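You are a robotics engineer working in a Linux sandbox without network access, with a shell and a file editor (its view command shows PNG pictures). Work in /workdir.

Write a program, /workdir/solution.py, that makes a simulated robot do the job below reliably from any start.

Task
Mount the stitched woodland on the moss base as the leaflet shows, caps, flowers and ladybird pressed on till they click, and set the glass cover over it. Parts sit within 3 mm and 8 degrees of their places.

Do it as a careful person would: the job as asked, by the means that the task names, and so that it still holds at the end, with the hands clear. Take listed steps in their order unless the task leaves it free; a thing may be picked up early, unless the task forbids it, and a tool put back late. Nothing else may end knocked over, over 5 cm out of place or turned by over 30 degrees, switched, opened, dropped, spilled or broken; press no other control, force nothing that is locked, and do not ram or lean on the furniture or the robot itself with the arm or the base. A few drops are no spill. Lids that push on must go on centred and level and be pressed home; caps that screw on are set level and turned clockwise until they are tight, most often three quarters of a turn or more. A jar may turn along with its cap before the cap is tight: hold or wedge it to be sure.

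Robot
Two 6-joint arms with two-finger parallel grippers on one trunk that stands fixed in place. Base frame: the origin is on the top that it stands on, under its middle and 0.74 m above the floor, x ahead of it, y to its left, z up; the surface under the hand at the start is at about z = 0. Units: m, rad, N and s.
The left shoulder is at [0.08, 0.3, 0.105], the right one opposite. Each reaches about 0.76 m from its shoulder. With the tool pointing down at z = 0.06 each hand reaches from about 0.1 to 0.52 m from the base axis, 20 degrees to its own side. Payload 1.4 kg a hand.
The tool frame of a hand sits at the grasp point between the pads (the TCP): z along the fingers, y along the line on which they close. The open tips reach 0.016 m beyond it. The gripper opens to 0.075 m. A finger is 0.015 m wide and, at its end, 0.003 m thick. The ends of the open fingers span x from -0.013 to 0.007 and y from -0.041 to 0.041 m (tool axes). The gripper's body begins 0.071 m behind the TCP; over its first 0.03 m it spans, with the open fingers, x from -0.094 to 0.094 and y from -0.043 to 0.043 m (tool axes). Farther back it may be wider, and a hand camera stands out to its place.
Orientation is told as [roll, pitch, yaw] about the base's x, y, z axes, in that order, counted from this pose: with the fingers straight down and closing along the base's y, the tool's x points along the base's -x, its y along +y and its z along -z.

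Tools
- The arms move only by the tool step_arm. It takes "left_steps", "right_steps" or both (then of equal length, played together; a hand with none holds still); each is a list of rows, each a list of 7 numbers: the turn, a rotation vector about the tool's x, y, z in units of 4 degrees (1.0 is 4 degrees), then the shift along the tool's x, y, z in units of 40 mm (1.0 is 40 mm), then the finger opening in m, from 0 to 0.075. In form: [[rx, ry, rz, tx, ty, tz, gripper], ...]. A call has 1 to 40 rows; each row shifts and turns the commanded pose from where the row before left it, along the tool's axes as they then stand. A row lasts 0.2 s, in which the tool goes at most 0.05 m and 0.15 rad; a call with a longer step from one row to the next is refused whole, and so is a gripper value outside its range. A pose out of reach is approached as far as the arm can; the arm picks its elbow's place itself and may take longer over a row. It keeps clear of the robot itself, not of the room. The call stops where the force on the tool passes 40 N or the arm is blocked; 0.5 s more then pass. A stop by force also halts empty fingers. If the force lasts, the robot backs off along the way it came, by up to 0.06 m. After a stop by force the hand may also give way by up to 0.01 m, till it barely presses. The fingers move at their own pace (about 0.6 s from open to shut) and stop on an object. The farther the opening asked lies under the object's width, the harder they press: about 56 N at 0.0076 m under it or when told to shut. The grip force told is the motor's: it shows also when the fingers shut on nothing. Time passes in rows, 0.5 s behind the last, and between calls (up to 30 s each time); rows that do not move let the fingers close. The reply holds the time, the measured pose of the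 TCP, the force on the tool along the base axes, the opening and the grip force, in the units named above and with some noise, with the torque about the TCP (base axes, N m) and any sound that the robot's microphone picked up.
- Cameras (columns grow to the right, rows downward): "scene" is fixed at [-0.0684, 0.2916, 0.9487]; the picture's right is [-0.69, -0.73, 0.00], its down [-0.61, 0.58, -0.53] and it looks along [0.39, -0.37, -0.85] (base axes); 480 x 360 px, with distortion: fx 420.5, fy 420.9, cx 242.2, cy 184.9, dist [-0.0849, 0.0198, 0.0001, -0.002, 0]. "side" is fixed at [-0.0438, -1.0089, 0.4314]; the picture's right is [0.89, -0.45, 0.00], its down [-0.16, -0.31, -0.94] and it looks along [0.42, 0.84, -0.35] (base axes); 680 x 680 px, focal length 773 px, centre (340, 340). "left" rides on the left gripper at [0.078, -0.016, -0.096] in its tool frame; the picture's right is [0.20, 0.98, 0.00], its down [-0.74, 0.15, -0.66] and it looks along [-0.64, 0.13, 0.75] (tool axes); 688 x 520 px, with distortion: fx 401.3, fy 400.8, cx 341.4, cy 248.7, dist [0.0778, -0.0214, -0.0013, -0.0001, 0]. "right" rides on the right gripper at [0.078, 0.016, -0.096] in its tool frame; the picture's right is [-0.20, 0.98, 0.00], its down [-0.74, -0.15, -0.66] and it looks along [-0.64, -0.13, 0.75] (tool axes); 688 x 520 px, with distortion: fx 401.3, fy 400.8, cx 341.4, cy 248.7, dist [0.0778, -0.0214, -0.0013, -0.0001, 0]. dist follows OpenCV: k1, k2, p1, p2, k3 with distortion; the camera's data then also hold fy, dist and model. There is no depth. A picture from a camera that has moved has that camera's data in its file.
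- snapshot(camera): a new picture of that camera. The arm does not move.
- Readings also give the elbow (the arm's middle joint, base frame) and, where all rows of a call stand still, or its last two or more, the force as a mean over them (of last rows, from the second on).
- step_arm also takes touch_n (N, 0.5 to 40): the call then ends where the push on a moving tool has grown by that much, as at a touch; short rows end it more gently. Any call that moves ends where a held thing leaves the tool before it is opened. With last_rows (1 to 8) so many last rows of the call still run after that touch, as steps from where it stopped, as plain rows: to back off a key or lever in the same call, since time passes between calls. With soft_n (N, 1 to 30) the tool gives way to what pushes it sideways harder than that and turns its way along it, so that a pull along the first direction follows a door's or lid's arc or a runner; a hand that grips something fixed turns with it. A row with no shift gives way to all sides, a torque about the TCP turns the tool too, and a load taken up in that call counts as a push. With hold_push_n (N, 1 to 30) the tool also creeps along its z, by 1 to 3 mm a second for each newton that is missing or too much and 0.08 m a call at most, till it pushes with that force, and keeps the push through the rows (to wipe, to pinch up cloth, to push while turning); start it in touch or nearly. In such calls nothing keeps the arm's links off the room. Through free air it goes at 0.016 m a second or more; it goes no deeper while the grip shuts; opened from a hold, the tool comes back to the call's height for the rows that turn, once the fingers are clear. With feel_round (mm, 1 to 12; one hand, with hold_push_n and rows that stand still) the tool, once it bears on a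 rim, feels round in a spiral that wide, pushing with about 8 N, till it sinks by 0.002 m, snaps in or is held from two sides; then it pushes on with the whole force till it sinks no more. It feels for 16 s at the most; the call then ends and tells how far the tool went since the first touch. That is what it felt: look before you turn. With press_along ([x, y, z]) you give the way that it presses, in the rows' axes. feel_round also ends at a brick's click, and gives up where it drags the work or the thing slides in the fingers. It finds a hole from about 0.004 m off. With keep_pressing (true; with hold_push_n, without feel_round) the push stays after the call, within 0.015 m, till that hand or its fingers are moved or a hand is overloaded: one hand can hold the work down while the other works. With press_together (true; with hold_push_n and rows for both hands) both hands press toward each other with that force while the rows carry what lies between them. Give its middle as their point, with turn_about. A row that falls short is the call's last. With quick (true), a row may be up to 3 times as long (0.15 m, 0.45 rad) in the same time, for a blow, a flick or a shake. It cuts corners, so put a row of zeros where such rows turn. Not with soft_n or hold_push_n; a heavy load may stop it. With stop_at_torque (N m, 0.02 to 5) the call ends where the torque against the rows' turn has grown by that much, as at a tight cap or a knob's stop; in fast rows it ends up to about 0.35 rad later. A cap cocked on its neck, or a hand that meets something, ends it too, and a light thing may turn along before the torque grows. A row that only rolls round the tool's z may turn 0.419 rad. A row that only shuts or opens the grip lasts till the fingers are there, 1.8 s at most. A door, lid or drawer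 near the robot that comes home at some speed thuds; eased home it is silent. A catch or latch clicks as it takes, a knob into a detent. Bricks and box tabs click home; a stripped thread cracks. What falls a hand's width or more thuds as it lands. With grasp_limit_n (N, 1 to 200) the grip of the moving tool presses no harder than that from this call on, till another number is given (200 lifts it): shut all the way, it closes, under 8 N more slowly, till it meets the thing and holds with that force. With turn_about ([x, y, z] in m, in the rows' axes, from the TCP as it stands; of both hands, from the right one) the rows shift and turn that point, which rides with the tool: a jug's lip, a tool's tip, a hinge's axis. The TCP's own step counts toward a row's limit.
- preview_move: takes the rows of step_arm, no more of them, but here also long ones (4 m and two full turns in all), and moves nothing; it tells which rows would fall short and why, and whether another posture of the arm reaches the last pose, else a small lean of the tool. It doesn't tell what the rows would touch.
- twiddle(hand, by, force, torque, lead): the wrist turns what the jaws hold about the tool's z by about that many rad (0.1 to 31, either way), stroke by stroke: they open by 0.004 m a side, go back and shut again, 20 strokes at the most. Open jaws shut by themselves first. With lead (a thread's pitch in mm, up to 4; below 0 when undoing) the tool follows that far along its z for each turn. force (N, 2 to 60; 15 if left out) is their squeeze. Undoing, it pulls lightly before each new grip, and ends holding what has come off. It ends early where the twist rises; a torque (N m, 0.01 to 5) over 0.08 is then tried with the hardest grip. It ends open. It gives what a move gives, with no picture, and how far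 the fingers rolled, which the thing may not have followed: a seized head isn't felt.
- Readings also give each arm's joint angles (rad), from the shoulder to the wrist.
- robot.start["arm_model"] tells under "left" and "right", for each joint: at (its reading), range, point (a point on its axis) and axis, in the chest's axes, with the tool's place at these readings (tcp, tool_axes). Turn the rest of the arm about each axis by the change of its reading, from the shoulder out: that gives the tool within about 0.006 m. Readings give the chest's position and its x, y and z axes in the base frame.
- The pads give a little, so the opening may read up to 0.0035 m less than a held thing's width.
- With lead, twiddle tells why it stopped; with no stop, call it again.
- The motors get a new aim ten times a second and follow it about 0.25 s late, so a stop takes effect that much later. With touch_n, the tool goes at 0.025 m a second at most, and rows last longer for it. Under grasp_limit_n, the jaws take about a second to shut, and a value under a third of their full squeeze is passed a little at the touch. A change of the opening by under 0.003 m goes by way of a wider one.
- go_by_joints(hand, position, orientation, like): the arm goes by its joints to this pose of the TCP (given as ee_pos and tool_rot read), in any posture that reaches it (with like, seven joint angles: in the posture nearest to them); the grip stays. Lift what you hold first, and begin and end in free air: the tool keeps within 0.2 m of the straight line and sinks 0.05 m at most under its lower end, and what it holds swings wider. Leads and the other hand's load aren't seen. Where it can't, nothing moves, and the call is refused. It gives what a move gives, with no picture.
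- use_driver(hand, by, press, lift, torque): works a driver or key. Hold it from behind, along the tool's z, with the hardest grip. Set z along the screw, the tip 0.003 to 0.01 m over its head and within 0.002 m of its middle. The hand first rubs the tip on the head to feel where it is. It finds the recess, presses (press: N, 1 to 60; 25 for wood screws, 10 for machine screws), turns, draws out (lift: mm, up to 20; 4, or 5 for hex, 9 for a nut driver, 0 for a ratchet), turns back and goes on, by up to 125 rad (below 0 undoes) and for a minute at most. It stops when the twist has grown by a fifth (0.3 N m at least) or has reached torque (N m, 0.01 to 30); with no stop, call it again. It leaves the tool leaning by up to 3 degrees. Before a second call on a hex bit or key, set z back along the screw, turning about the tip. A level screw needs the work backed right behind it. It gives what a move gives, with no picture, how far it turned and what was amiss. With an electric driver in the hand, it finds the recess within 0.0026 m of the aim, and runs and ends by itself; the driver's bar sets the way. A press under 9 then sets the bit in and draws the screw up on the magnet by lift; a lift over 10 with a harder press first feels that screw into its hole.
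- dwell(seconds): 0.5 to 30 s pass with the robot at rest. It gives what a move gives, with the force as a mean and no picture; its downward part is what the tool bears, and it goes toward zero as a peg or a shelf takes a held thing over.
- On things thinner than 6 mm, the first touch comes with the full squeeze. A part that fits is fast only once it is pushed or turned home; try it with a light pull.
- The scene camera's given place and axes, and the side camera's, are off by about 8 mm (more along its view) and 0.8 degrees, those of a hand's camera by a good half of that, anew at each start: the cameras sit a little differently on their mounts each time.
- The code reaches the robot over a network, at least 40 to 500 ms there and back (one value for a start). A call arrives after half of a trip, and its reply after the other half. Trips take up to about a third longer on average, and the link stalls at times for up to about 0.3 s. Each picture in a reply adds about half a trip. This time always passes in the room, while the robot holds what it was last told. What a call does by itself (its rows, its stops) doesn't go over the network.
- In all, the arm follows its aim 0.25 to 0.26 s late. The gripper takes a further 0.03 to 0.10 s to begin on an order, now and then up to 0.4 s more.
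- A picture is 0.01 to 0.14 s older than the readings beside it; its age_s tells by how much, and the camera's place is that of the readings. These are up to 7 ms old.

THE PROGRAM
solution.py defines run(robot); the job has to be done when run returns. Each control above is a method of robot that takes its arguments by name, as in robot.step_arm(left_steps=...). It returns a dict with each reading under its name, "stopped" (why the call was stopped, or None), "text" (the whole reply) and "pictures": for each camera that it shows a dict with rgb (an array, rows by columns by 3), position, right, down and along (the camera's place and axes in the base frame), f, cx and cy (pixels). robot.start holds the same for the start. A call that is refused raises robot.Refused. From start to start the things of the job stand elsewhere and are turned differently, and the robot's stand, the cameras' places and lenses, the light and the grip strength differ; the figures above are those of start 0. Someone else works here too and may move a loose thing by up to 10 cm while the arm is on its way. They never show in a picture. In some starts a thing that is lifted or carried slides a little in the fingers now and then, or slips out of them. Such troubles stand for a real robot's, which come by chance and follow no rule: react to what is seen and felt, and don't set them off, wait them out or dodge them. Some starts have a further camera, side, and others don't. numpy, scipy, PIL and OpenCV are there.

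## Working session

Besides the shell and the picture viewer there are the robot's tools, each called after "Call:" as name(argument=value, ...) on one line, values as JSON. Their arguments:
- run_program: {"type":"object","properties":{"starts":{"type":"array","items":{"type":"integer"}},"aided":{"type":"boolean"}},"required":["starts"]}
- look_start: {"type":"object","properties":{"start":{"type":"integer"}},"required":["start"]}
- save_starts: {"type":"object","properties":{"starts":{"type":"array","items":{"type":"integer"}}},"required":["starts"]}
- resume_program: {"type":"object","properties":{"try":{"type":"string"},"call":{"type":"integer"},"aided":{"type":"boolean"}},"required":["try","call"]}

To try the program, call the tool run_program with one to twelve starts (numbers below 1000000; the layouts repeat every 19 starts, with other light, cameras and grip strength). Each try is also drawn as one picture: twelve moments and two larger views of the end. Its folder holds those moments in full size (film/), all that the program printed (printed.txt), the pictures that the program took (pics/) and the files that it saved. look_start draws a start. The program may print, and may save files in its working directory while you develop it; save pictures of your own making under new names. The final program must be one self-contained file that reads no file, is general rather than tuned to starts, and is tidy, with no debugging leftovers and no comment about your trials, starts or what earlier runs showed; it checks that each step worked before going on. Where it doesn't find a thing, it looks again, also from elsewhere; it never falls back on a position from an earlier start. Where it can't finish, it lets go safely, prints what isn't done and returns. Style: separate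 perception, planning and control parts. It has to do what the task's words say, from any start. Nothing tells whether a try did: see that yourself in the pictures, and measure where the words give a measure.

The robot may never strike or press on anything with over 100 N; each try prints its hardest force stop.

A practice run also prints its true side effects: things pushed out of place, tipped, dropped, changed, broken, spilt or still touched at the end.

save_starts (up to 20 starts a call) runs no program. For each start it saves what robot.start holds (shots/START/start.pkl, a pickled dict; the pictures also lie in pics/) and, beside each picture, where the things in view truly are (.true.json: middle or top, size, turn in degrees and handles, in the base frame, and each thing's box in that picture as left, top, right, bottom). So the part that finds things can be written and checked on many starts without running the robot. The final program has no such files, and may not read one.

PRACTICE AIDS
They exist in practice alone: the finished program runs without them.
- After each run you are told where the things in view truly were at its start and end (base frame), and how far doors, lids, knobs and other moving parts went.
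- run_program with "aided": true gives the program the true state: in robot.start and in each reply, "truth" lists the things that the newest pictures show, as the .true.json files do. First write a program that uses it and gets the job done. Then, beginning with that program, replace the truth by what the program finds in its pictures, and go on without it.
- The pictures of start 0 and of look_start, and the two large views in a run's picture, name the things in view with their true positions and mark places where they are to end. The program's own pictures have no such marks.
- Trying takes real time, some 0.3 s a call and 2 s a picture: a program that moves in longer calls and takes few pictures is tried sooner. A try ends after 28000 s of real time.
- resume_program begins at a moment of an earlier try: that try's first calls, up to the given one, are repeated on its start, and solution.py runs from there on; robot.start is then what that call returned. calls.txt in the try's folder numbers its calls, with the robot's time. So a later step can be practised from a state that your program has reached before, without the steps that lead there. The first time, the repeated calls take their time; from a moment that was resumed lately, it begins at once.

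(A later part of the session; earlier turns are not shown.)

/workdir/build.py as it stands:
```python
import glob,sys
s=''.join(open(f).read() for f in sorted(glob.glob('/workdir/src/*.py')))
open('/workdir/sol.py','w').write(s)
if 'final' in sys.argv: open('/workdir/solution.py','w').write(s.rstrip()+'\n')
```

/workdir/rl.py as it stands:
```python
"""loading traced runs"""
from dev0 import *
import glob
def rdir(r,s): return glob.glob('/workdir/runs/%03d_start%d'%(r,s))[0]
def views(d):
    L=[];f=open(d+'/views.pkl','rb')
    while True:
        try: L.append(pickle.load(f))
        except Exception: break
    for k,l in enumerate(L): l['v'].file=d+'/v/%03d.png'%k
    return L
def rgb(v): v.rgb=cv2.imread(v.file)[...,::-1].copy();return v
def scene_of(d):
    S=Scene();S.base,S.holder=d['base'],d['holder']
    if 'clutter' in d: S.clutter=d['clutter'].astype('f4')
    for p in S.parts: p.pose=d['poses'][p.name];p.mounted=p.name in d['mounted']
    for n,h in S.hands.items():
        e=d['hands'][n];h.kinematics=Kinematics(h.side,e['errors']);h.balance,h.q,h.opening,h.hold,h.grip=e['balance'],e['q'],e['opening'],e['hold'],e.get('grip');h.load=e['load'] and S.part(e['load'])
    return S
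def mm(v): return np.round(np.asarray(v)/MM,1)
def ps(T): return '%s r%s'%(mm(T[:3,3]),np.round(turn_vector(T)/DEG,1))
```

```bash
cd /workdir; cat nn/lab3.py nn/train.py
```

```text
"""python3 nn/lab3.py OUT run start [maxn] : self-label a traced, aided run"""
import sys;sys.path.insert(0,'/workdir/nn')
from label import *
from rl import *
from tt import true_base
fixed=np.array([[.06,s*.3,z,.045] for s in(1,-1) for z in(.03,.07,.11,.15)]+[[-.32*max(z-.06,0),0,z,.042] for z in np.arange(.02,.5,.03)])
KIT=make_kit()
def poses_of(t,sh,W,n=24):
    out=[]
    for az in np.arange(n if t['tilt']>1 else 1)*2*np.pi/n:
        R=turn_z(az)@turn_y(t['tilt']*DEG);c=R@turn_z(np.arange(360)*DEG);R=c[abs(wrap(heading(c)-t['yaw']*DEG)).argmin()]
        if abs(wrap(heading(R)-t['yaw']*DEG))<.1 or sh.is_round: out.append(W@shift(t['centre'])@R@shift(-sh.middle))
    return np.array(out)
def hits(v,sh,P):
    pr=[(m,c.mean(0)+.33*np.ptp(c,axis=0)*w) for m,c in sh.pieces for w in (X,-X,Y,-Y,Z,-Z,0*Z)];m,p=(np.array(c) for c in zip(*pr));s=v.material_at(v.project(apply(P,p)))
    return (s==m).sum(1)+np.isin(s,m).sum(1)*.5+(s>4).sum(1)*.5+(s==4).sum(1)*.4
def keep_list(L,thr):
    K=[];seen={}
    for k,l in enumerate(L):
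        if not os.path.exists(l['v'].file): continue
        a=cv2.imread(l['v'].file,cv2.IMREAD_REDUCED_COLOR_4)[:75].astype(np.int16);P=seen.setdefault(l['v'].hand,[])
        if all(abs(a-p).mean()>thr for p in P[-25:]): P.append(a);K.append(k)
    return K
def label(l,v,W,moss,sy):
    S=scene_of(l['state']);T=l['truth'];B=true_base(T);S.holder=W@shift([.337,sy-.035,0]);S.base=W@B if B is not None else label.base;label.base=S.base
    for n,h in S.hands.items(): h.kinematics=label.kin[n]
    own=S.hands[v.hand];oh=S.other(own);own.q=v.q;v.pose=own.tool@own.kinematics.mount
    RDo=ball_depth(v,placed(own.tool,hand_balls(own.side,v.opening)[:-1]),.002);ob=replace(oh,load=None).balls(oh.q);nl=sum(map(len,LINK_BALLS))
    RDh=np.minimum(RDo,ball_depth(v,ob[:-nl],.007));RDl=ball_depth(v,np.vstack([ob[-nl:],fixed,placed(own.kinematics.frames(v.q)[0],LINK_BALLS[0])]),.012);RD=np.minimum(RDh,RDl)
    p=match_moss(v,S.base,moss);A=np.eye(4) if p is None else v.pose@inverse(p);S.base=A@S.base
    net=v.labels.repeat(2,0).repeat(2,1);v.doubt=.05;items=[];unsure=[];lost=np.zeros((520,688),bool);cand=[]
    for t in T:
        ps_=[p for p in KIT if abs(t['size'][2]-p.shape.height)<.0007 and abs(t['size'][0]-np.ptp(p.shape.corners[:,0]))<.0035]
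        if ps_:
            Wt=A@W if norm(apply(W,np.array(t['centre']))-S.base[:3,3])<.14 else W
            c=[(p,poses_of(t,p.shape,Wt)) for p in ps_];c=[(p,P,hits(v,p.shape,P)) for p,P in c if len(P)]
            if c:
                p,P,h=max(c,key=lambda c:c[2].max()-(0 if S.part(c[0].name).pose is None else 20*min(norm(S.part(c[0].name).middle-t['centre']),.1)));cand.append((p,P[h.argmax()],t))
    for p in S.parts:
        if p.pose is not None and p.shape.kind in('ladybird','flower') and not any(c[0].shape.kind==p.shape.kind and (c[0].name==p.name or norm(c[1][:3,3]-p.pose[:3,3])<.02) for c in cand):
            hd=[h for h in S.hands.values() if h.load is p];cand.append((p,hd[0].tool@hd[0].hold if hd else p.pose,None))
    known=set()
    for p,g,t in cand:
        sh=p.shape
        if not v.contains(v.project(apply(g,sh.corners)),-20).any(): continue
        if sh.kind=='cover': f=fit_pose(sh,[v],g,np.array([3,3,2,.5,.5,1]),reaches=(5,3,2));items.append((sh,f));unsure+=[(sh,f,1.5)]*int(agreement(sh,[v],f)<.5);continue
        r=1.5+min(t['tilt'],40)/8 if t else 4
        f=fit_pose(sh,[v],g,np.array([2,2,2,r,r,r]),reaches=(5,3,1.5));a=agreement(sh,[v],f);f2=gfit(sh,[v],f,np.array([1,1,1,r/2,r/2,r/2]),reaches=(1.2,.8));g2=gscore(sh,[v],f2)
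        if a>.5 or (a>.3 and g2>.6): items.append((sh,f2));known.add(p.name)
        elif t and (t['tilt']<8 or a>.25): items.append((sh,f2 if a>.15 else g));unsure.append((*items[-1],1 if a>.25 else 2.5))
        else: lost|=hull(v,apply(g,sh.middle)+unit(np.random.normal(size=(150,3)))*(norm(sh.corners-sh.middle,axis=1).max()+.004))
    g=ground(v,S,sy,None,W);P,D=paint_parts(v,S,items);f=g['f'];L=np.full_like(net,BG);free=RD>8
    L[er(g['base'],3)&(free|(net==3))&~((net==4)&di(~free,25)&(g['gb']<.15))]=3;L[er(g['hold'],4)&(net==2)]=2;L[g['open']&er(net==1,1)]=1
    b=cv2.GaussianBlur(f,(0,0),1.3)+6;dark=(f.max(-1)<80)&(abs(np.log(b[...,0]/b[...,1])-.06)<.16)&(abs(np.log(b[...,1]/b[...,2])-.08)<.17);L[(RDh<9)&(net==4)&(dark|(RDo<9)|er(net==4,4))&(L!=3)]=4
    m=(P>0);amb=RDh<D+.01;ok=m&(~amb|(net==P)|(net!=4)&~dark);L[m&~ok&~((net==4)&dark)]=IGN;L[ok]=P[ok];L[ok&(net==4)&dark]=IGN
    L[di(m,2)&(RDl<cv2.erode(D,np.ones((5,5))))&(net!=L)]=IGN
    for sh,pose,w in unsure:
        k=int(w*MM*400/norm(apply(pose,sh.middle)-v.eye)+1.5);z=di(hull(v,apply(pose,sh.corners)),k);K=cv2.getStructuringElement(2,(2*k+1,)*2)
        L[z&(cv2.dilate(P,K)!=cv2.erode(P,K))&(L!=4)]=IGN
    L[lost&(L!=4)]=IGN
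    for name,ms in(('ladybird',(20,17)),('blue flower',(23,)),('white flower',(22,))):
        if name not in known: L[di(er(np.isin(net,ms)&~di(m,3),1),9)&~m&(g['x']<.62)]=IGN
    return L
if __name__=='__main__':
    d=rdir(int(sys.argv[2]),int(sys.argv[3]));L=views(d);K=keep_list(L,float(os.environ.get('THR',9)));print(len(K),'of',len(L),flush=True)
    if len(sys.argv)>4: K=[K[i] for i in np.linspace(0,len(K)-1,int(sys.argv[4])).astype(int)]
    end=L[-1]['state'];first=next(l for l in L if l['state']['base'] is not None);B0=next(true_base(l['truth']) for l in L[L.index(first)::-1]+L if true_base(l['truth']) is not None)
    W=first['state']['base']@inverse(B0);label.base=first['state']['base'];label.kin={n:h.kinematics for n,h in scene_of(end).hands.items()}
    moss=pickle.load(open(d+'/cache.pkl' if os.path.exists(d+'/cache.pkl') else 'cache/%s.pkl'%sys.argv[3],'rb'))['moss']
    import json,glob;sy=[t['centre'][1] for l in L for t in l['truth'] if t['name']=='tall toadstool stalk'][0]
    out=open(sys.argv[1],'ab');show=[]
    for i,k in enumerate(K):
        l=L[k];v=rgb(l['v']);v.rgb=np.clip(v.rgb*end['hands'][v.hand]['balance']+.5,0,255).astype(np.uint8);v.balance=np.ones(3,'f4');v.__dict__.pop('segments',None)
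        lab=label(l,v,W,moss,sy);out.write(np.dstack([v.rgb,lab]).tobytes())
        if i%max(len(K)//12,1)==0: show+=[v.rgb[:330,100:580,::-1],PAL[lab][:330,100:580,::-1]]
        v.rgb=v.F=None;v.__dict__.pop('segments',None)
    mont(show[:24],'v/lab.png',6,.62)
"""python3 nn/train.py OUT STEPS LR INIT|- real files(name:weight)..."""
import sys;sys.path.insert(0,'/workdir')
from dev0 import *
from numpy.lib.stride_tricks import sliding_window_view as swv
import ctypes;ctypes.CDLL('libc.so.6').mallopt(-3,1<<30);ctypes.CDLL('libc.so.6').mallopt(-1,1<<30)
rng=np.random.default_rng();f32=np.float32;N=96;K=24
LAY=[(3,12,24),(1,96,32),(3,32,32),(1,128,48),(3,48,48),(1,192,40),(3,40,40),(1,40,48),(3,48,32),(3,32,24),(3,24,32),(3,48,48),(3,40,40),(3,48,48),(3,32,32),(1,32,K)]
ORDER=[0,1,2,3,4,11,5,6,12,7,13,8,14,9,10,15]
LUT=(np.log(np.arange(256)+16.)-4.8).astype(f32);MIX=np.array([[.6,.6,.6],[3,-3,0],[0,3,-3]],f32)
def prep(rgb): return cv2.transform(cv2.LUT(rgb,LUT),MIX)
def cols(x):
    n,h,w,c=x.shape;p=np.zeros((n,h+2,w+2,c),f32);p[:,1:-1,1:-1]=x
    return swv(p,(3,3,c),(1,2,3)).reshape(-1,9*c)
def s2d(x): n,h,w,c=x.shape;return x.reshape(n,h//2,2,w//2,2*c).swapaxes(2,3).reshape(n,h//2,w//2,4*c)
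def d2s(x): n,h,w,c=x.shape;return x.reshape(n,h,w,2,c//2).swapaxes(2,3).reshape(n,2*h,2*w,c//4)
def up(x): return x.repeat(2,2).repeat(2,1)
def dn(g): g=g[:,::2]+g[:,1::2];return g[:,:,::2]+g[:,:,1::2]
def net(W,x,G=None):
    T={}
    def L(i,x,relu=True):
        c=cols(x) if LAY[i][0]==3 else x.reshape(-1,x.shape[-1]);y=c@W[i][:-1];y+=W[i][-1]
        if relu: np.maximum(y,0,out=y)
        if G: T[i]=(c,y if relu else None)
        return y.reshape(*x.shape[:3],-1)
    def B(i,g):
        c,y=T[i];s=g.shape;g=g.reshape(-1,s[-1])
        if y is not None: g=g*(y>0)
        G[i][:-1]+=c.T@g;G[i][-1]+=np.ones(len(g),f32)@g;k,ci,co=LAY[i]
        if i: return (g@W[i][:-1].T if k==1 else cols(g.reshape(s))@W[i][:-1].reshape(9,ci,co)[::-1].swapaxes(1,2).reshape(-1,ci)).reshape(*s[:3],-1)
    R=lambda i,x:x+L(i,x);RB=lambda i,g:g+B(i,g)
    a=L(0,s2d(x));b=R(2,L(1,s2d(a)));c=R(11,R(4,L(3,s2d(b))));d=R(12,R(6,L(5,s2d(c))))
    out=L(15,L(10,a+up(L(9,R(14,b+up(L(8,R(13,c+up(L(7,d))))))))),False)
    def back(g):
        ga=B(10,B(15,g));gb=RB(14,B(9,dn(ga)));gc=RB(13,B(8,dn(gb)));gd=B(7,dn(gc))
        gc+=d2s(B(5,RB(6,RB(12,gd))));gb+=d2s(B(3,RB(4,RB(11,gc))));ga+=d2s(B(1,RB(2,gb)));B(0,ga)
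    return out,back
HARD=np.zeros((256,K),f32);HARD[:K]=np.eye(K)/4
def grad(out,lab):
    z=np.ascontiguousarray(out.reshape(-1,K).T);z-=z.max(0);np.maximum(z,-30,out=z);p=np.exp(z,out=z);p/=p.sum(0)
    l=s2d(lab[...,None]).reshape(-1,4).T;i=np.arange(p.shape[1]);g=p*((l!=255).sum(0)*.25).astype(f32);loss=0
    for r in l:
        k=r<K;g[r[k],i[k]]-=.25;loss-=np.log(p[r[k],i[k]]).sum()/4
    for code,S in((24,[0,1,2,3,4]),(25,[0,4])):
        w=((l==code).sum(0)*.25).astype(f32);g[S]-=p[S]*(w/p[S].sum(0))
    pl=((l>4)&(l<K)).any(0);g*=np.maximum(np.where(pl,f32(1),f32(.4)),np.minimum(20*p[5:].sum(0),1))
    return np.ascontiguousarray(g.T).reshape(out.shape),loss/len(i)
class Data:
    def __init__(s,files):
        s.R=[np.memmap(f.split(':')[0],np.uint8,'r').reshape(-1,520,688,4) for f in files];w=np.array([float(f.split(':')[1]) for f in files]);s.w=w/w.sum();s.info={}
        s.S=[(a[1],cv2.imdecode(a[2],0)) for a in pickle.load(open('/workdir/nn/sprites.pkl','rb'))]
    def get(s):
        U=rng.uniform;r=rng.choice(len(s.R),p=s.w);k=rng.integers(len(s.R[r]));R=np.asarray(s.R[r][k])
        if (r,k) not in s.info:
            q=R[::4,::4];t=q[(q[...,3]==1)&(q[...,0]>=q[...,1])][:,:3];t=np.median(t,0) if len(t)>50 else np.array([180,153,117.])
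            if t[0]>250: t=np.maximum(t,t[2]*np.array([1.45,1.27,1]))
            s.info[r,k]=(t/[225,188,140],[rng.permutation(np.argwhere(q[...,3]==c))[:12]*4 for c in np.unique(q[...,3]) if 4<c<K for _ in range({8:5,16:2,6:2,5:2,9:2}.get(c,1))])
        gain,spots=s.info[r,k];real=len(spots) and U()<.68;n=N if U()<.6 else int(N*U(.7,1.4))
        for _ in range(3):
            y,x=rng.choice(spots[rng.integers(len(spots))])-n//2+rng.integers(-30,30,2) if real else (rng.integers(-20,540-n),rng.integers(-20,708-n))
            y,x=min(max(y,0),520-n),min(max(x,0),688-n);C=R[y:y+n,x:x+n];l=C[::12,::12,3]
            if real or ((l==4)|(l==255)).mean()<.7 and ((l==1).mean()<.97 or U()<.5): break
        im=C[...,:3].astype(f32);lab=C[...,3].copy()
        if n!=N: im=cv2.resize(im,(N,N));lab=cv2.resize(lab,(N,N),interpolation=cv2.INTER_NEAREST_EXACT)
        sig=U(.3,1.);noise=np.empty((N,N,3),f32);cv2.randn(noise.reshape(N,-1),0,1);noise=cv2.GaussianBlur(noise+noise[...,:1]*f32(U(0,1.5)),(3,3),U(.3,.7));grain=noise*f32(U(0,3.5));gain=gain*np.exp(rng.normal(-.03,.1))
        def over(rgb,a,shadow):
            nonlocal im
            if shadow:
                sh=cv2.resize(cv2.GaussianBlur(cv2.warpAffine(a,np.array([[.25,0,U(-1,1)-.37],[0,.25,U(-1,1)-.37]]),(N//4,N//4)),(0,0),U(.4,2.5)),(N,N));im*=(1-f32(shadow)*sh)[...,None]
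            a=a[...,None];im=im*(1-a)+rgb+grain*a
        if U()<.07:
            rad=U(50,300);an=U(0,7);asp=U(.25,1);yy,xx=np.mgrid[:N,:N].astype(f32)-f32(U(10,86));t=U(0,7)
            u=xx*f32(np.cos(an))+yy*f32(np.sin(an))+f32(rad*np.cos(t));v=(yy*f32(np.cos(an))-xx*f32(np.sin(an)))/f32(asp)+f32(rad*np.sin(t));h=np.hypot(u,v)+.01;d=(h-rad)*h/(np.hypot(u,v/asp)+.01);w=rad/94*1.5
            a=cv2.GaussianBlur(np.clip(w+.5-abs(d),0,1),(0,0),sig);sh=U(.6,1.05)+U(0,.6)*np.exp(-(d/w*1.5)**2)*(.5+.5*np.sin(u/rad*5+an))**2;hz=U(0,.3)
            over(((a*sh)[...,None]*([165,112,30]*gain)*(1-hz)+a[...,None]*hz*170*gain).astype(f32),a,U(0,.4));lab[abs(d)<w]=6
        c=U(15,81,2);sc=np.exp(U(np.log(.7),np.log(3.8)))/3
        for j in range(rng.choice([0,0,0,1] if real else [0,1,1,2,2,3,4])):
            S,Ls=s.S[rng.integers(len(s.S))];h,w=S.shape[:2];z=sc*U(.85,1.15);c=U(10,86,2) if U()<.6 else c+rng.normal(0,50*sc,2)
            M=cv2.getRotationMatrix2D((0,0),U(0,360),z);M[:,2]=c-M[:,:2]@[w/2,h*U(.1,.9)]
            if z<.8: S=cv2.GaussianBlur(S,(0,0),.35/z)
            P=cv2.GaussianBlur(cv2.warpAffine(S,M,(N,N)).astype(f32),(0,0),sig);M[:,2]-=M[:,:2]@[.25,.25];M[:,:2]/=2;l=cv2.warpAffine(Ls,M,(N,N),flags=cv2.INTER_NEAREST)
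            over(P[...,:3]*(1.275*gain).astype(f32),np.ascontiguousarray(P[...,3])/255,U(0,.55) if U()<.7 else 0);lab=np.where(l>0,l,lab)
        if not real and U()<.25:
            F=np.asarray(s.R[0][rng.integers(len(s.R[0]))])[150:350,240:440]
            for j in range(rng.integers(1,3)):
                M=cv2.getRotationMatrix2D((0,0),U(0,360),U(.6,1.3));M[:,2]=c+rng.normal(0,22,2)-M[:,:2]@[100,60];a=cv2.GaussianBlur(cv2.warpAffine((F[...,3]==4).astype(f32),M,(N,N)),(0,0),sig+.3)
                over(cv2.warpAffine(cv2.erode(F[...,:3],None),M,(N,N))*a[...,None],a,U(0,.4));lab[a>.5]=4
        if U()<.3 and im.mean()>50: im=im*cv2.resize(np.exp(-U(0,.6)-U(0,.5)*rng.random((3,3,1))).astype(f32)**np.array([U(.9,1.05),U(.9,1),U(1,1.2)],f32),(N,N),interpolation=cv2.INTER_CUBIC)
        if U()<.25: im=cv2.GaussianBlur(im,(0,0),U(.4,1.))
        m=np.eye(3)+(np.eye(3)-1/3)*rng.normal(0,.05);m=m*np.exp(rng.normal(0,.11)+rng.normal(0,.018,3))[:,None]
        im=cv2.transform(im,np.c_[m,np.full(3,rng.normal(0,4))])+noise[::-1]*f32(max(U(-2,3),0));im=np.clip(im,0,255).astype(np.uint8)
        if U()<.5: im,lab=im[::-1],lab[::-1]
        if U()<.5: im,lab=im[:,::-1],lab[:,::-1]
        if U()<.5: im,lab=im.swapaxes(0,1),lab.T
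        return np.ascontiguousarray(im),lab
def ortho(g):
    x=g/(norm(g)+1e-12);t=x.shape[0]>x.shape[1];x=x.T if t else x
    for _ in range(5): a=x@x.T;x=3.4445*x+(-4.775*a+2.0315*a@a)@x
    return x.T if t else x
def grow(W): return W if len(W)==len(LAY) else W[:11]+[rng.normal(0,.002,(k*k*a+1,b)).astype(f32) for k,a,b in LAY[11:15]]+W[11:]
if __name__=='__main__':
    name,steps,lr0,init=sys.argv[1],int(sys.argv[2]),float(sys.argv[3]),sys.argv[4];D=Data(sys.argv[5:])
    W=grow(pickle.load(open(init,'rb'))) if init!='-' else [np.vstack([rng.normal(0,(1.2/(k*k*a))**.5,(k*k*a,b)),np.zeros(b)]).astype(f32) for k,a,b in LAY]
    Mo=[w*0 for w in W];V=[w*0 for w in W];t0=time.time();acc=[]
    for it in range(1,steps+1):
        G=[w*0 for w in W]
        for mb in range(8):
            b=[D.get() for _ in range(2)];out,back=net(W,np.array([prep(x[0]) for x in b]),G);g,l=grad(out,np.array([x[1] for x in b]));back(g);acc.append(l)
        lr=lr0*min(it/100,1,(steps-it+1)/steps/.7);gn=np.sqrt(sum((g*g).sum() for g in G))
        for i,(w,g,m,v) in enumerate(zip(W,G,Mo,V)):
            g/=gn;m+=.08*(g-m);v+=.01*(g*g-v);u=m/(np.sqrt(v/(1-.99**it))+1e-9)
            if i<len(W)-1: u[:-1]=ortho((.92*m+.08*g)[:-1])*(.25*max(w.shape)**.5)
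            else: u*=2
            w[:-1]*=1-lr*.03;w-=lr*u
        if it%250==0 or it==20: print(it,round(time.time()-t0),np.mean(acc).round(4),flush=True);acc=[];pickle.dump(W,open(name,'wb'))
```

```bash
cd /workdir; df -h . | tail -1; ls -la nn/*.u8; for s in 0 2 8 9 10 15; do ls runs/014_start$s/v | wc -l; done; rm -rf frozen2; mkdir frozen2; python3 build.py; cp sol.py frozen2/; cat dev0.py | head -30; cat > nn/chain2.sh <<'E'
cd /workdir
export SOLDIR=/workdir/frozen2 OMP_NUM_THREADS=1 OPENBLAS_NUM_THREADS=1
for s in 0 2 8 9 10 15; do timeout 1500 python3 nn/lab3.py nn/real4.u8 14 $s 110; cp v/lab.png v/lab_$s.png; done
echo done
E
nohup bash nn/chain2.sh > tmp/chain2.log 2>&1 &
```

```text
/dev/vda        252G  7.1G   75G   9% /
-rw-r--r-- 1 agent agent 957365760 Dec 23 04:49 nn/real1.u8
-rw-r--r-- 1 agent agent 779916800 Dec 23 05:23 nn/real2.u8
-rw-r--r-- 1 agent agent 815692800 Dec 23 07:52 nn/real3.u8
118
81
63
94
85
118
import sys,os,re,pickle,time;sys.path.insert(0,'/workdir')
if 'SOLDIR' in os.environ: sys.path.insert(0,os.environ['SOLDIR'])
from sol import *
if 'WEIGHTS' in os.environ:
    import sol;_W=pickle.load(open(os.environ['WEIGHTS'],'rb'));_W=[(_W[i][:-1].reshape(s),_W[i][-1]) for i,s in zip([0,1,2,3,4,11,5,6,12,7,13,8,14,9,10,15],SEGMENTER_SHAPES)];sol.segmenter_layers=lambda:_W
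np.set_printoptions(precision=3,suppress=True,linewidth=200)
def one_thread():
    import ctypes
        d=ctypes.CDLL(l)
        for f in ('scipy_openblas_set_num_threads64_','scipy_openblas_set_num_threads','openblas_set_num_threads'):
            if hasattr(d,f): getattr(d,f)(1)
    cv2.setNumThreads(1)
one_thread()
def startno(): return int(re.search(r'start(\d+)',os.getcwd()).group(1))
def rule_clutter(sy,floor=0.):
    x=CLUTTER_CORNER[0]+np.arange(CLUTTER_CELLS[0])[:,None]*.01;y=CLUTTER_CORNER[1]+np.arange(CLUTTER_CELLS[1])[None]*.01
    h=np.zeros(CLUTTER_CELLS[:2])+floor
    h=np.where((y<sy-.18)&(y>sy-.59),np.clip((x-.515)*1.45,floor,.26),h)
    h=np.where(((y>sy+.22)|(y<sy-.84))&(x>.13),.2,h)
    return np.where(x>.74,.45,h)
class Log:
    def __init__(s,robot): s.robot=robot;s.L=[];s.Refused=robot.Refused;s.start=robot.start;s.truth=robot.start.get('truth');s.n=0
    def __getattr__(s,k):
        def f(**a):
            s.n+=1;r=getattr(s.robot,k)(**a)
            if r.get('truth'): s.truth=r['truth']
            return r
        return f
    def add(s,v,tag,**k):
```

```bash
cd /workdir; cat src/60_paths.py src/62_grips.py
```

```text
# =============================================================================================
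# Planning: free space, paths and points of view
# =============================================================================================

JOINT_MARGIN = 0.05
TRAVEL_GAP = 0.02
JOINT_LEVERS = np.array([0.45, 0.45, 0.35, 0.26, 0.2, 0.14])


class Trouble(Exception):
    """A step could not be planned, or did not turn out as planned."""


class NoWay(Trouble):
    """There is no free path."""


class Lost(Trouble):
    """A part is not where it was believed to be."""


class Slipped(Trouble):
    """A part does not lie in the hand as it was believed to."""


class BaseMoved(Trouble):
    """The base is not where it was believed to be."""


class Space:
    """The room that one hand, in the given state, has among everything else."""

    def __init__(self, scene, hand, ignore=(), other="as it stands", berth=0.0):
        self.scene, self.hand = scene, hand
        self.groups = [placed(part.pose, part.shape.balls) for part in scene.resting()
                       if part not in ignore]
        other = scene.other(hand) if other == "as it stands" else other
        if other is not None:
            balls = other.balls(other.q) + [0, 0, 0, berth]
            links = sum(map(len, LINK_BALLS))
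            self.groups += [balls[:-links], balls[-links:] + [0, 0, 0, 0.025]]
        self.bounds = []
        for group in self.groups:
            middle = (group[:, :3].min(0) + group[:, :3].max(0)) / 2
            self.bounds.append((middle, np.max(norm(group[:, :3] - middle, axis=1) + group[:, 3])))

    def gaps(self, balls, ground_slack=0.0):
        """For each ball, its gap to the nearest obstacle; exact up to a few centimetres."""
        flat = balls.reshape(-1, 4)
        gaps = np.minimum(self.scene.ground_distance(flat[:, :3]) + ground_slack,
                          self.scene.fixed_distance(flat[:, :3])) - flat[:, 3]
        centres, reach = flat[:, :3].copy(), flat[:, 3] + 1.5 * TRAVEL_GAP
        squares = np.sum(centres ** 2, 1)
        for group, (middle, radius) in zip(self.groups, self.bounds):
            near = np.flatnonzero(squares - centres @ (2 * middle) + middle @ middle
                                  < (radius + reach) ** 2)
            for some in np.array_split(near, 1 + len(near) // 4000):
                gaps[some] = np.minimum(gaps[some], ball_gaps(flat[some], group))
        return gaps.reshape(balls.shape[:-1])

    def margins(self, postures):
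        """For each row of joint angles, the arm's least gap to anything and its least height."""
        result = np.full((len(postures), 2), -1.0)
        valid = np.flatnonzero(joint_room(postures) > 0)
        for some in np.array_split(valid, 1 + len(valid) // 300):
            if len(some):
                balls = self.hand.balls(postures[some])
                gaps = np.minimum(self.gaps(balls).min(-1), self_gap(self.hand.side, postures[some]))
                result[some] = np.c_[gaps, (balls[..., 2] - balls[..., 3]).min(-1)]
        return result

    def clearance(self, postures):
        return self.margins(postures)[:, 0]

    def postures(self, tools):
        """Joint angles for the tool poses, NaN where they come too near the joints' ends."""
        q = self.hand.kinematics.motors(tools)
        return np.where((joint_room(q) > JOINT_MARGIN)[..., None], q, np.nan)


def plan_path(space, goal, rng):
    """Corners of a path in joint space from where the hand is to the goal (a lazy roadmap).

    Away from its ends, the path keeps a gap to everything and runs above all loose parts.
    """
    ends = np.array([space.hand.q, goal])
    ends[0] = np.clip(ends[0], JOINT_LOW + 0.002, JOINT_HIGH - 0.002)
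    end_margins = space.margins(ends) - 2 * MM

    def passable(a, b, strictness):
        way = np.linspace(a, b, 3 + int(abs(b - a) @ JOINT_LEVERS / 0.02))
        from_ends = norm((way[:, None] - ends) * JOINT_LEVERS, axis=-1)[..., None]
        needed = np.minimum(np.array([TRAVEL_GAP, 0.11]) * (0.4 + 0.6 * strictness),
                            (end_margins + from_ends * [0.2, 0.25] * strictness).min(1))
        return all(np.all(space.margins(way[k::3]) >= needed[k::3]) for k in (1, 2, 0))

    if passable(*ends, 1.0):
        return [goal]
    for count, spread, strictness in ((40, 0.3, 1.0), (100, 0.5, 0.5), (200, 0.6, 0.1)):
        tools = space.hand.kinematics.tool(ends)
        backed = [shift(Z * up) @ tools @ shift(-Z * back)
                  for up, back in ((0.04, 0), (0.1, 0), (0, 0.03), (0, 0.06), (0, 0.1))]
        raised = [ends - [0, lift, bend, 0, 0, 0]
                  for lift, bend in ((0.15, 0), (0.35, 0), (0, 0.4), (0.3, 0.4))]
        between = ends[0] + (ends[1] - ends[0]) * np.clip(rng.uniform(-0.3, 1.3, (count, 1)), 0, 1)
        scattered = between + rng.normal([0, -0.7, -0.5, 0, 0, 0], 1, (count, 6)) * spread
        nodes = np.vstack([space.postures(np.concatenate(backed)), *raised, scattered])
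        nodes = nodes[joint_room(nodes) > JOINT_MARGIN]
        free = space.clearance(nodes) > min(TRAVEL_GAP, end_margins[:, 0].min() + 5 * MM)
        nodes = np.vstack([ends, nodes[free]])
        lengths = norm((nodes[:, None] - nodes) * JOINT_LEVERS, axis=-1) + 0.05
        checked = set()
        for _ in range(2 * count):
            before = dijkstra(lengths, indices=0, return_predecessors=True)[1]
            if before[1] < 0:
                break
            route = [1]
            while route[0] != 0:
                route.insert(0, before[route[0]])
            for edge in zip(route, route[1:]):
                if edge not in checked and not passable(*nodes[list(edge)], strictness):
                    lengths[edge] = lengths[edge[::-1]] = np.inf
                    break
                checked.add(edge)
            else:
                return list(nodes[route[1:]])
    raise NoWay(f"no free way for the {space.hand.name} hand")


def hidden_share(eyes, targets, balls):
    """For each eye, the share of the target points that the balls hide from it."""
    hidden = np.zeros((len(targets), len(eyes)), bool)
    for row, target in zip(hidden, targets):
        lines, offsets = eyes - target, balls[:, :3] - target
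        along = np.clip(unit(lines) @ offsets.T, 0, norm(lines, axis=1)[:, None])
        squares = np.sum(offsets ** 2, 1) - 2 * along * (unit(lines) @ offsets.T) + along ** 2
        row[:] = np.any(squares < (balls[:, 3] + 1.5 * MM) ** 2, 1)
    return hidden.mean(0)


def next_place(scene, views, hints, tried, near):
    """Where to look next for a part: at a hint, or else where the table has been seen least."""
    def tries(points):
        return np.exp(-(cdist(points, np.reshape(tried, (-1, 3))) / 0.06) ** 2).sum(1)

    if hints and tries(np.array(hints)).min() < 1.5:
        return hints[tries(np.array(hints)).argmin()]
    cells = table_cells()[::2, ::2].reshape(-1, 3)
    cells = cells[(cells[:, 0] > 0) & (norm(abs(cells) - 0.3 * Y, axis=1) < 0.75)]
    cells = cells[scene.clutter_distance(cells + 0.05 * Z) > 0]
    seen = sum(view.material_at(view.project(cells)) != ROBOT for view in views) + 2 * tries(cells)
    near, spread = (scene.base[:3, 3], 0.4) if near is None else (near, 0.12)
    return cells[np.argmin(seen + norm(cells - near, axis=1) / spread)]


def plan_looks(space, targets, liking, rng, distances, ignore=(), count=8000):
    """Postures from which the camera sees the target points, best first.

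    liking rates the vectors from the targets to the camera; higher is better.  The parts to
    ignore are those that are looked at.
    """
    hand, middle = space.hand, np.mean(targets, 0)
    around = (turn_z(rng.uniform(-np.pi, np.pi, count))
              @ turn_y(np.pi / 2 + np.arcsin(rng.uniform(0.05, 1, count)))
              @ shift(-Z * rng.uniform(*distances, (count, 1)))
              @ turn_z(rng.uniform(-np.pi, np.pi, count)))
    # The camera aims past the targets, which then show above the finger tips.
    cameras = shift(middle) @ around @ turn_x(-rng.uniform(0.15, 0.35, count))
    postures = space.postures(cameras @ inverse(hand.kinematics.mount))
    valid = ~np.isnan(postures[:, 0])
    eyes, postures = cameras[valid, :3, 3], postures[valid]
    score = liking(eyes - middle) - 0.3 * norm((postures - hand.q) * JOINT_LEVERS, axis=1)
    other = space.scene.other(hand)
    screens = Space(space.scene, hand, ignore, replace(other, load=None)).groups
    score -= 3 * hidden_share(eyes, targets, np.vstack(screens))
    for some in np.array_split(np.argsort(-score), 1 + len(score) // 40):
        yield from postures[some][space.clearance(postures[some]) > TRAVEL_GAP]


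# =============================================================================================
# Planning: grips, and how a part gets from where it lies to its seat
# =============================================================================================

GRIP_PITCHES = DEG * np.r_[-160, -140, -125, -110:111:10, 125, 140, 160, 180]
HANDOVER_COST, SET_DOWN_COST = 4.0, 3.0
FINGER_CORNERS = MM * np.array([[x, y, 16] for x in (-3.5, 6.5) for y in (0, 3)])


@dataclass(eq=False)
class Grip:
    """A way of holding a shape."""
    pose: np.ndarray                 # the tool's pose in the shape's frame
    width: float
    retreat: np.ndarray              # the tool's step back to where the fingers are clear
    cost: float = 0.0                # how poorly it holds
    mounting_cost: float = 0.0       # how poorly it serves to put the part in its seat


@dataclass(eq=False)
class Reach:
    """How a hand takes or leaves a part in some grip at some place."""
    cost: float = np.inf
    tool: np.ndarray = None
    opening: float = FULL_OPENING
    shortfall: float = 0.0           # how much less deeply than the grip says the fingers go


def grip_places(shape):
    """Where the pads may close on a shape: x, z, turn about z, width (mm, degrees), two costs."""
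    top = shape.height / MM
    return {
        "acorn": [(0, 21.5, 0, 19.4, 0, 0), (0, 31, 0, 16.8, 0.6, 0), (0, 4, 0, 8, 0.3, np.inf)],
        "stalk": [(0, z, 0, 13.3, 0.01 * abs(z - 45), 0) for z in np.arange(top - 14, 30, -16)]
                 + [(0, 15, 0, 17, 0.5, 1), (0, 4, 0, 8, 0.5, np.inf)],
        "stem": [(0, z, 0, 9.8, 0, 0) for z in {28, top - 25}]
                + [(0, top - 14, 0, 13.2, 0.5, 0), (0, 4, 0, 8, 0.5, np.inf)],
        "fern": [(0, z, 0, 5.6, 0.004 * z, 0.01 * z) for z in (38, 50, top - 18)]
                + [(0, z, 90, 20, 0, 0) for z in (16, 19.5)]
                + [(0, 18, 0, 12, 0, 0), (0, 3, 0, 5, 0.3, np.inf)],
        "snail": [(-2.5, 27, a, 13.4, 0, 0) for a in (0, 180)]
                 + [(0, 4.5, a, 14 if a % 180 else 5, 0.3, np.inf) for a in (0, 90, 180, 270)]
                 + [(-2.2, 28, a, 19, 1.0, 1.0) for a in (90, 270)],
        "cap": [(0, 7, 0, 2 * shape.corners[:, 0].max() / MM, 0, 0)],
        "flower": [(0, 11, 0, 28.6, 0, 0), (0, 4, 0, 22, 1.5, 1.0)],
        "ladybird": [(0, 7, 0, 18, 0, 0)],
        "cover": [(0, 168, 0, 27, 0, 0)],
    }[shape.kind]


def sight_cost(tool):
    """How poorly the camera of a tool, posed in a shape's frame, sees the shape's foot."""
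    camera = tool @ CAMERA_MOUNT[1]
    slant = np.arctan2(np.cross(tool[:3, 1], -Z) @ camera[:3, 3], camera[2, 3])
    _, down, along = inverse(camera)[:3, 3]
    return min(((slant - 28 * DEG) / (22 * DEG)) ** 2, 5) + 20 * (down < -0.5 * along)


@lru_cache(maxsize=None)
def grips_of(shape):
    """The grips in which the pads close on the intended place and nothing else is in the way."""
    grips, radii = [], shape.balls[:, 3]
    depth = 5 * MM if shape.kind == "cover" else 11 * MM
    for (x, z, spin, width, *costs), pitch in itertools.product(grip_places(shape), GRIP_PITCHES):
        pose = (shift(MM * np.array([x, 0, z])) @ turn_z(spin * DEG) @ turn_y(pitch) @ TOOL_DOWN
                @ shift(-Z * depth))
        across, side, along = apply(inverse(pose), shape.balls[:, :3]).T
        between = (along < 0.016) & (across < 0.008) & (across > along - 0.02)
        body = hand_balls(0, width * MM + 2 * MM)
        if np.all((abs(side) + radii)[between] < (width / 2 + 1.8) * MM) \
                and shape.gaps(placed(pose, body[body[:, 2] < -0.03])).min() > 0:
            extent = (along - radii)[abs(across) < radii + 0.012].min()
            grips.append(Grip(pose, width * MM, shift(-Z * min(0.026 - extent, 0.06)), costs[0],
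                              costs[1] + (shape.kind != "cover") * sight_cost(pose)))
    return grips


def entry_of(shape):
    """How far above its seat a shape begins to engage."""
    return MM * (12 if shape.has_peg else {"ladybird": 4, "cover": 16}.get(shape.kind, 7))


def lift_of(shape):
    """The step up from its seat to where a shape is clear."""
    return Z * (0.145 if shape.kind == "cover" else 0.026 if shape.has_peg else 0.018)


def plan_reaches(scene, hand, part, pose, grips, ignore=()):
    """For each grip, the best way of taking or leaving the part at the pose."""
    shape, space = part.shape, Space(scene, hand, [part, *ignore], other=None)
    spins = shape.spins(loose=pose is part.pose)
    askew = 0 if shape.is_round else 4 * abs(spins[:, 1, 0])
    foot = scene.ground_distance(apply(pose, shape.corners)).min()
    foot = foot if abs(foot) < 8 * MM else 0

    # Finger tips that would meet the ground take the part less deeply.
    tools = pose @ spins @ np.array([grip.pose for grip in grips])[:, None]
    backs = np.zeros(tools.shape[:2])
    for grip, some, back in zip(grips, tools, backs):
        corners = FINGER_CORNERS + Y * (grip.width / 2 + 4 * MM)
        heights = scene.ground_distance(apply(some, np.vstack([corners, corners * [1, -1, 1]])))
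        back[:] = np.maximum(foot - heights.min(1), 0) / np.maximum(-some[:, 2, 2], 0.1)
    tools = tools @ shift(-Z * backs[..., None])
    retreats = np.array([grip.retreat[:3, 3] for grip in grips])[:, None]
    stages = [tools @ shift(share * retreats) for share in (0, 0.5, 1)]
    postures = space.postures(np.stack(stages + [shift(lift_of(shape)) @ tools], 2))
    costs = (np.arccos(-tools[..., 2, 2].clip(-1, 1)) ** 2 * 0.8 + (backs / (2.5 * MM)) ** 2 + askew
             + 0.08 / np.maximum(joint_room(postures).min(-1), 1e-6))
    reaches = [Reach() for _ in grips]
    for k, grip in enumerate(grips):
        valid = np.flatnonzero((costs[k] < 9) & (backs[k] < 3.6 * MM) & (tools[k, :, 2, 2] < 0.1))
        if len(valid):
            q = postures[k, valid]
            balls = replace(hand, load=None, opening=grip.width + 7 * MM).balls(q)
            doubt = 0.04 * (norm(balls[..., :3] - balls[..., :1, :3], axis=-1) - grip.width).clip(0)
            gaps = (space.gaps(balls, 4 * MM - foot) - doubt).min(-1)
            gap = np.minimum(gaps, self_gap(hand.side, q)).min(1)
            total = costs[k, valid] + grip.cost + 4 * MM / np.maximum(gap, 1e-6)
            j = total.argmin()
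            if gap[j] > MM:
                reaches[k] = Reach(total[j], tools[k, valid[j]],
                                   grip.width + 6 * MM + min(gap[j], 7 * MM), backs[k, valid[j]])
    return reaches


def costs_of(reaches):
    return np.array([reach.cost for reach in reaches])


def pairing_costs(shape, side, grip):
    """For one hand's grip, how awkward each grip and spin of the other hand is at the same time."""
    grips, spins = grips_of(shape), shape.spins()
    first = placed(grip.pose, hand_balls(side, grip.width + 6 * MM))
    costs = np.full((len(grips), len(spins)), np.inf)
    for k, second in enumerate(grips):
        tools = spins @ second.pose
        apart = tools[:, :3, 2] @ grip.pose[:3, 2] < 0.2
        if shape.is_round:
            apart[1::2] = False
        if apart.any():
            balls = np.vstack([hand_balls(-side, second.width)[:2 * len(FINGER_BALLS)],
                               hand_balls(-side, second.width + 0.016)])
            doubt = 0.2 * np.maximum(-balls[:, 2] - 0.01, 0)
            gap = np.maximum((ball_gaps(placed(tools[apart], balls), first) - doubt).min(1), 1e-6)
            costs[k, apart] = np.where(gap > 3 * MM, second.cost + 0.01 / gap, np.inf)
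    return costs


def plan_meeting(scene, giver, offset, rng):
    """A posture of the giver, in mid-air, at which the other tool can be at the offset from its own."""
    taker = replace(scene.other(giver), opening=FULL_OPENING)
    count = 6000
    tools = (shift(rng.uniform([0.2, -0.15, 0.14], [0.5, 0.15, 0.38], (count, 3)))
             @ turn_z(rng.uniform(-np.pi, np.pi, count)) @ turn_y(np.arccos(rng.uniform(-1, 1, count)))
             @ turn_z(rng.uniform(-np.pi, np.pi, count)))[:, None]
    spaces = Space(scene, giver, other=None), Space(scene, taker, other=None)
    stages = shift([0 * Z, -0.045 * Z])
    giving, taking = spaces[0].postures(tools @ stages), spaces[1].postures(tools @ offset @ stages)
    room = np.minimum(joint_room(giving), joint_room(taking)).min(1)
    for k in np.argsort(-room)[:60]:
        if room[k] > 0.1 and spaces[0].clearance(giving[k]).min() > TRAVEL_GAP \
                and spaces[1].clearance(taking[k]).min() > TRAVEL_GAP:
            return giving[k, 0]
    return None


def free_spots(scene, part, rest, hands, rng, shun=None):
    """Resting poses on the table, clear of other things and handy for the hands, best first."""
    count = 800
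    spots = (shift(rng.uniform([0.12, -0.7, 0], [0.55, 0.7, 0], (count, 3)))
             @ turn_z(rng.uniform(-np.pi, np.pi, count)) @ rest)
    places = apply(spots, part.shape.middle)
    room = np.minimum(
        Space(scene, hands[0], [part], other=None).gaps(placed(spots, part.shape.balls), np.inf).min(1),
        scene.table_room(apply(spots, part.shape.corners[::3])).min(1))
    cost = np.max([abs(norm((places - swivel_point(hand.side))[:, :2], axis=1) - 0.3)
                   for hand in hands], 0) - 5 * np.minimum(room, 0.035)
    if shun is not None:
        cost -= 3 * np.minimum(norm(places - shun, axis=1), 0.12 + part.shape.height)
    order = np.argsort(cost)
    return spots[order[room[order] > 0.012]]


@dataclass
class Route:
    """The first stage of a part's way: who takes it how, and what is done with it then."""
    cost: float = np.inf
    hand: Hand = None
    grip: Grip = None
    pick: Reach = None
    spot: np.ndarray = None          # where it is set down, if so
    takers: list = None              # the grips in which the other hand may take it over, if so


class RoutePlanner:
    """Finds the cheapest way to bring a part from where it is, held or not, to its seat."""

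    def __init__(self, scene, part, rng, ignore=()):
        self.scene, self.part, self.rng, self.ignore = scene, part, rng, ignore
        self.grips, self.best = grips_of(part.shape), Route()
        self.mounting = lru_cache(self.mounting)

    def costs(self, hand, pose, grips):
        return costs_of(plan_reaches(self.scene, hand, self.part, pose, grips, self.ignore))

    def mounting(self, hand, grip=None):
        grips = [grip] if grip else self.grips
        return (self.costs(hand, self.scene.seat(self.part), grips)
                + [grip.mounting_cost for grip in grips])

    def offer(self, route, cost, **details):
        if route.cost + cost < self.best.cost:
            self.best = replace(route, cost=route.cost + cost, **details)

    def beginnings(self):
        """The ways in which a hand has, or can get, hold of the part, cheapest first."""
        part, routes = self.part, []
        for hand in self.scene.hands.values():
            if hand.load is part:
                return [Route(0.0, hand, replace(hand.grip, pose=inverse(hand.hold), cost=0.0))]
        for hand in self.scene.hands.values():
            picks = plan_reaches(self.scene, hand, part, part.pose, self.grips, self.ignore)
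            routes += [Route(pick.cost + self.rng.uniform(0, 0.5 * part.failures), hand, grip, pick)
                       for grip, pick in zip(self.grips, picks) if pick.cost < np.inf]
        return sorted(routes, key=lambda route: route.cost)

    def plan(self):
        routes = self.beginnings()
        for route in routes:
            self.offer(route, self.mounting(route.hand)[self.grips.index(route.grip)] if route.pick
                       else self.mounting(route.hand, route.grip)[0])
        distinct = {(route.hand, route.grip.width, apply(route.grip.pose, PADS)[2].round(3),
                     round(route.grip.pose[2, 0])): route for route in routes[::-1]}
        for route in sorted(distinct.values(), key=lambda route: route.cost)[:8]:
            self.try_set_down(route)
            self.try_handover(route)
        return self.best

    def try_set_down(self, route):
        """Offers to stand the part on the table, to be taken anew by either hand."""
        shape = self.part.shape
        detour = SET_DOWN_COST + 60 * shape.height * shape.has_peg
        if shape.has_peg and shape.height > 0.05:
            return
        for hand in self.scene.hands.values():
            if route.cost + detour < self.best.cost - 1 > self.mounting(hand).min() + detour:
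                for spot in free_spots(self.scene, self.part, np.eye(4), [route.hand, hand],
                                       self.rng)[:3 if shape.is_round else 8]:
                    down = self.costs(route.hand, spot, [route.grip])[0]
                    if down < np.inf:
                        onward = self.costs(hand, spot, self.grips) + self.mounting(hand)
                        self.offer(route, detour + down / 2 + onward.min(), spot=spot)

    def try_handover(self, route):
        """Offers to pass the part to the other hand, which mounts it or passes it back."""
        shape, hand, other = self.part.shape, route.hand, self.scene.other(route.hand)
        if shape.kind == "cover" or route.cost + HANDOVER_COST + 1 > self.best.cost:
            return
        taking = pairing_costs(shape, hand.side, route.grip)
        onward = self.mounting(other).copy()
        if (taking.min(1) + onward).min() > HANDOVER_COST + 2:
            for k in np.argsort(taking.min(1))[:14]:
                back = pairing_costs(shape, other.side, self.grips[k]).min(1) + self.mounting(hand)
                onward[k] = min(onward[k], HANDOVER_COST + back.min())
        totals = HANDOVER_COST + taking + onward[:, None]
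        order = [np.unravel_index(k, totals.shape) for k in np.argsort(totals, None)[:12]]
        self.offer(route, totals.min(), takers=[
            replace(self.grips[k], pose=shape.spins()[spin] @ self.grips[k].pose)
            for k, spin in order if totals[k, spin] < np.inf])

    def plan_aside(self, shun):
        """The cheapest way to put the part, resting as it does, down well away from a point."""
        part = self.part
        rest = min(part.shape.rests, key=lambda rest: abs(rest[2, 2] - part.pose[2, 2])
                   + 0.1 * abs(rest[2, 1] - part.pose[2, 1]))
        for route in self.beginnings()[:4]:
            for spot in free_spots(self.scene, part, rest, [route.hand], self.rng, shun)[:4]:
                self.offer(route, self.costs(route.hand, spot, [route.grip])[0], spot=spot)
        return self.best
```

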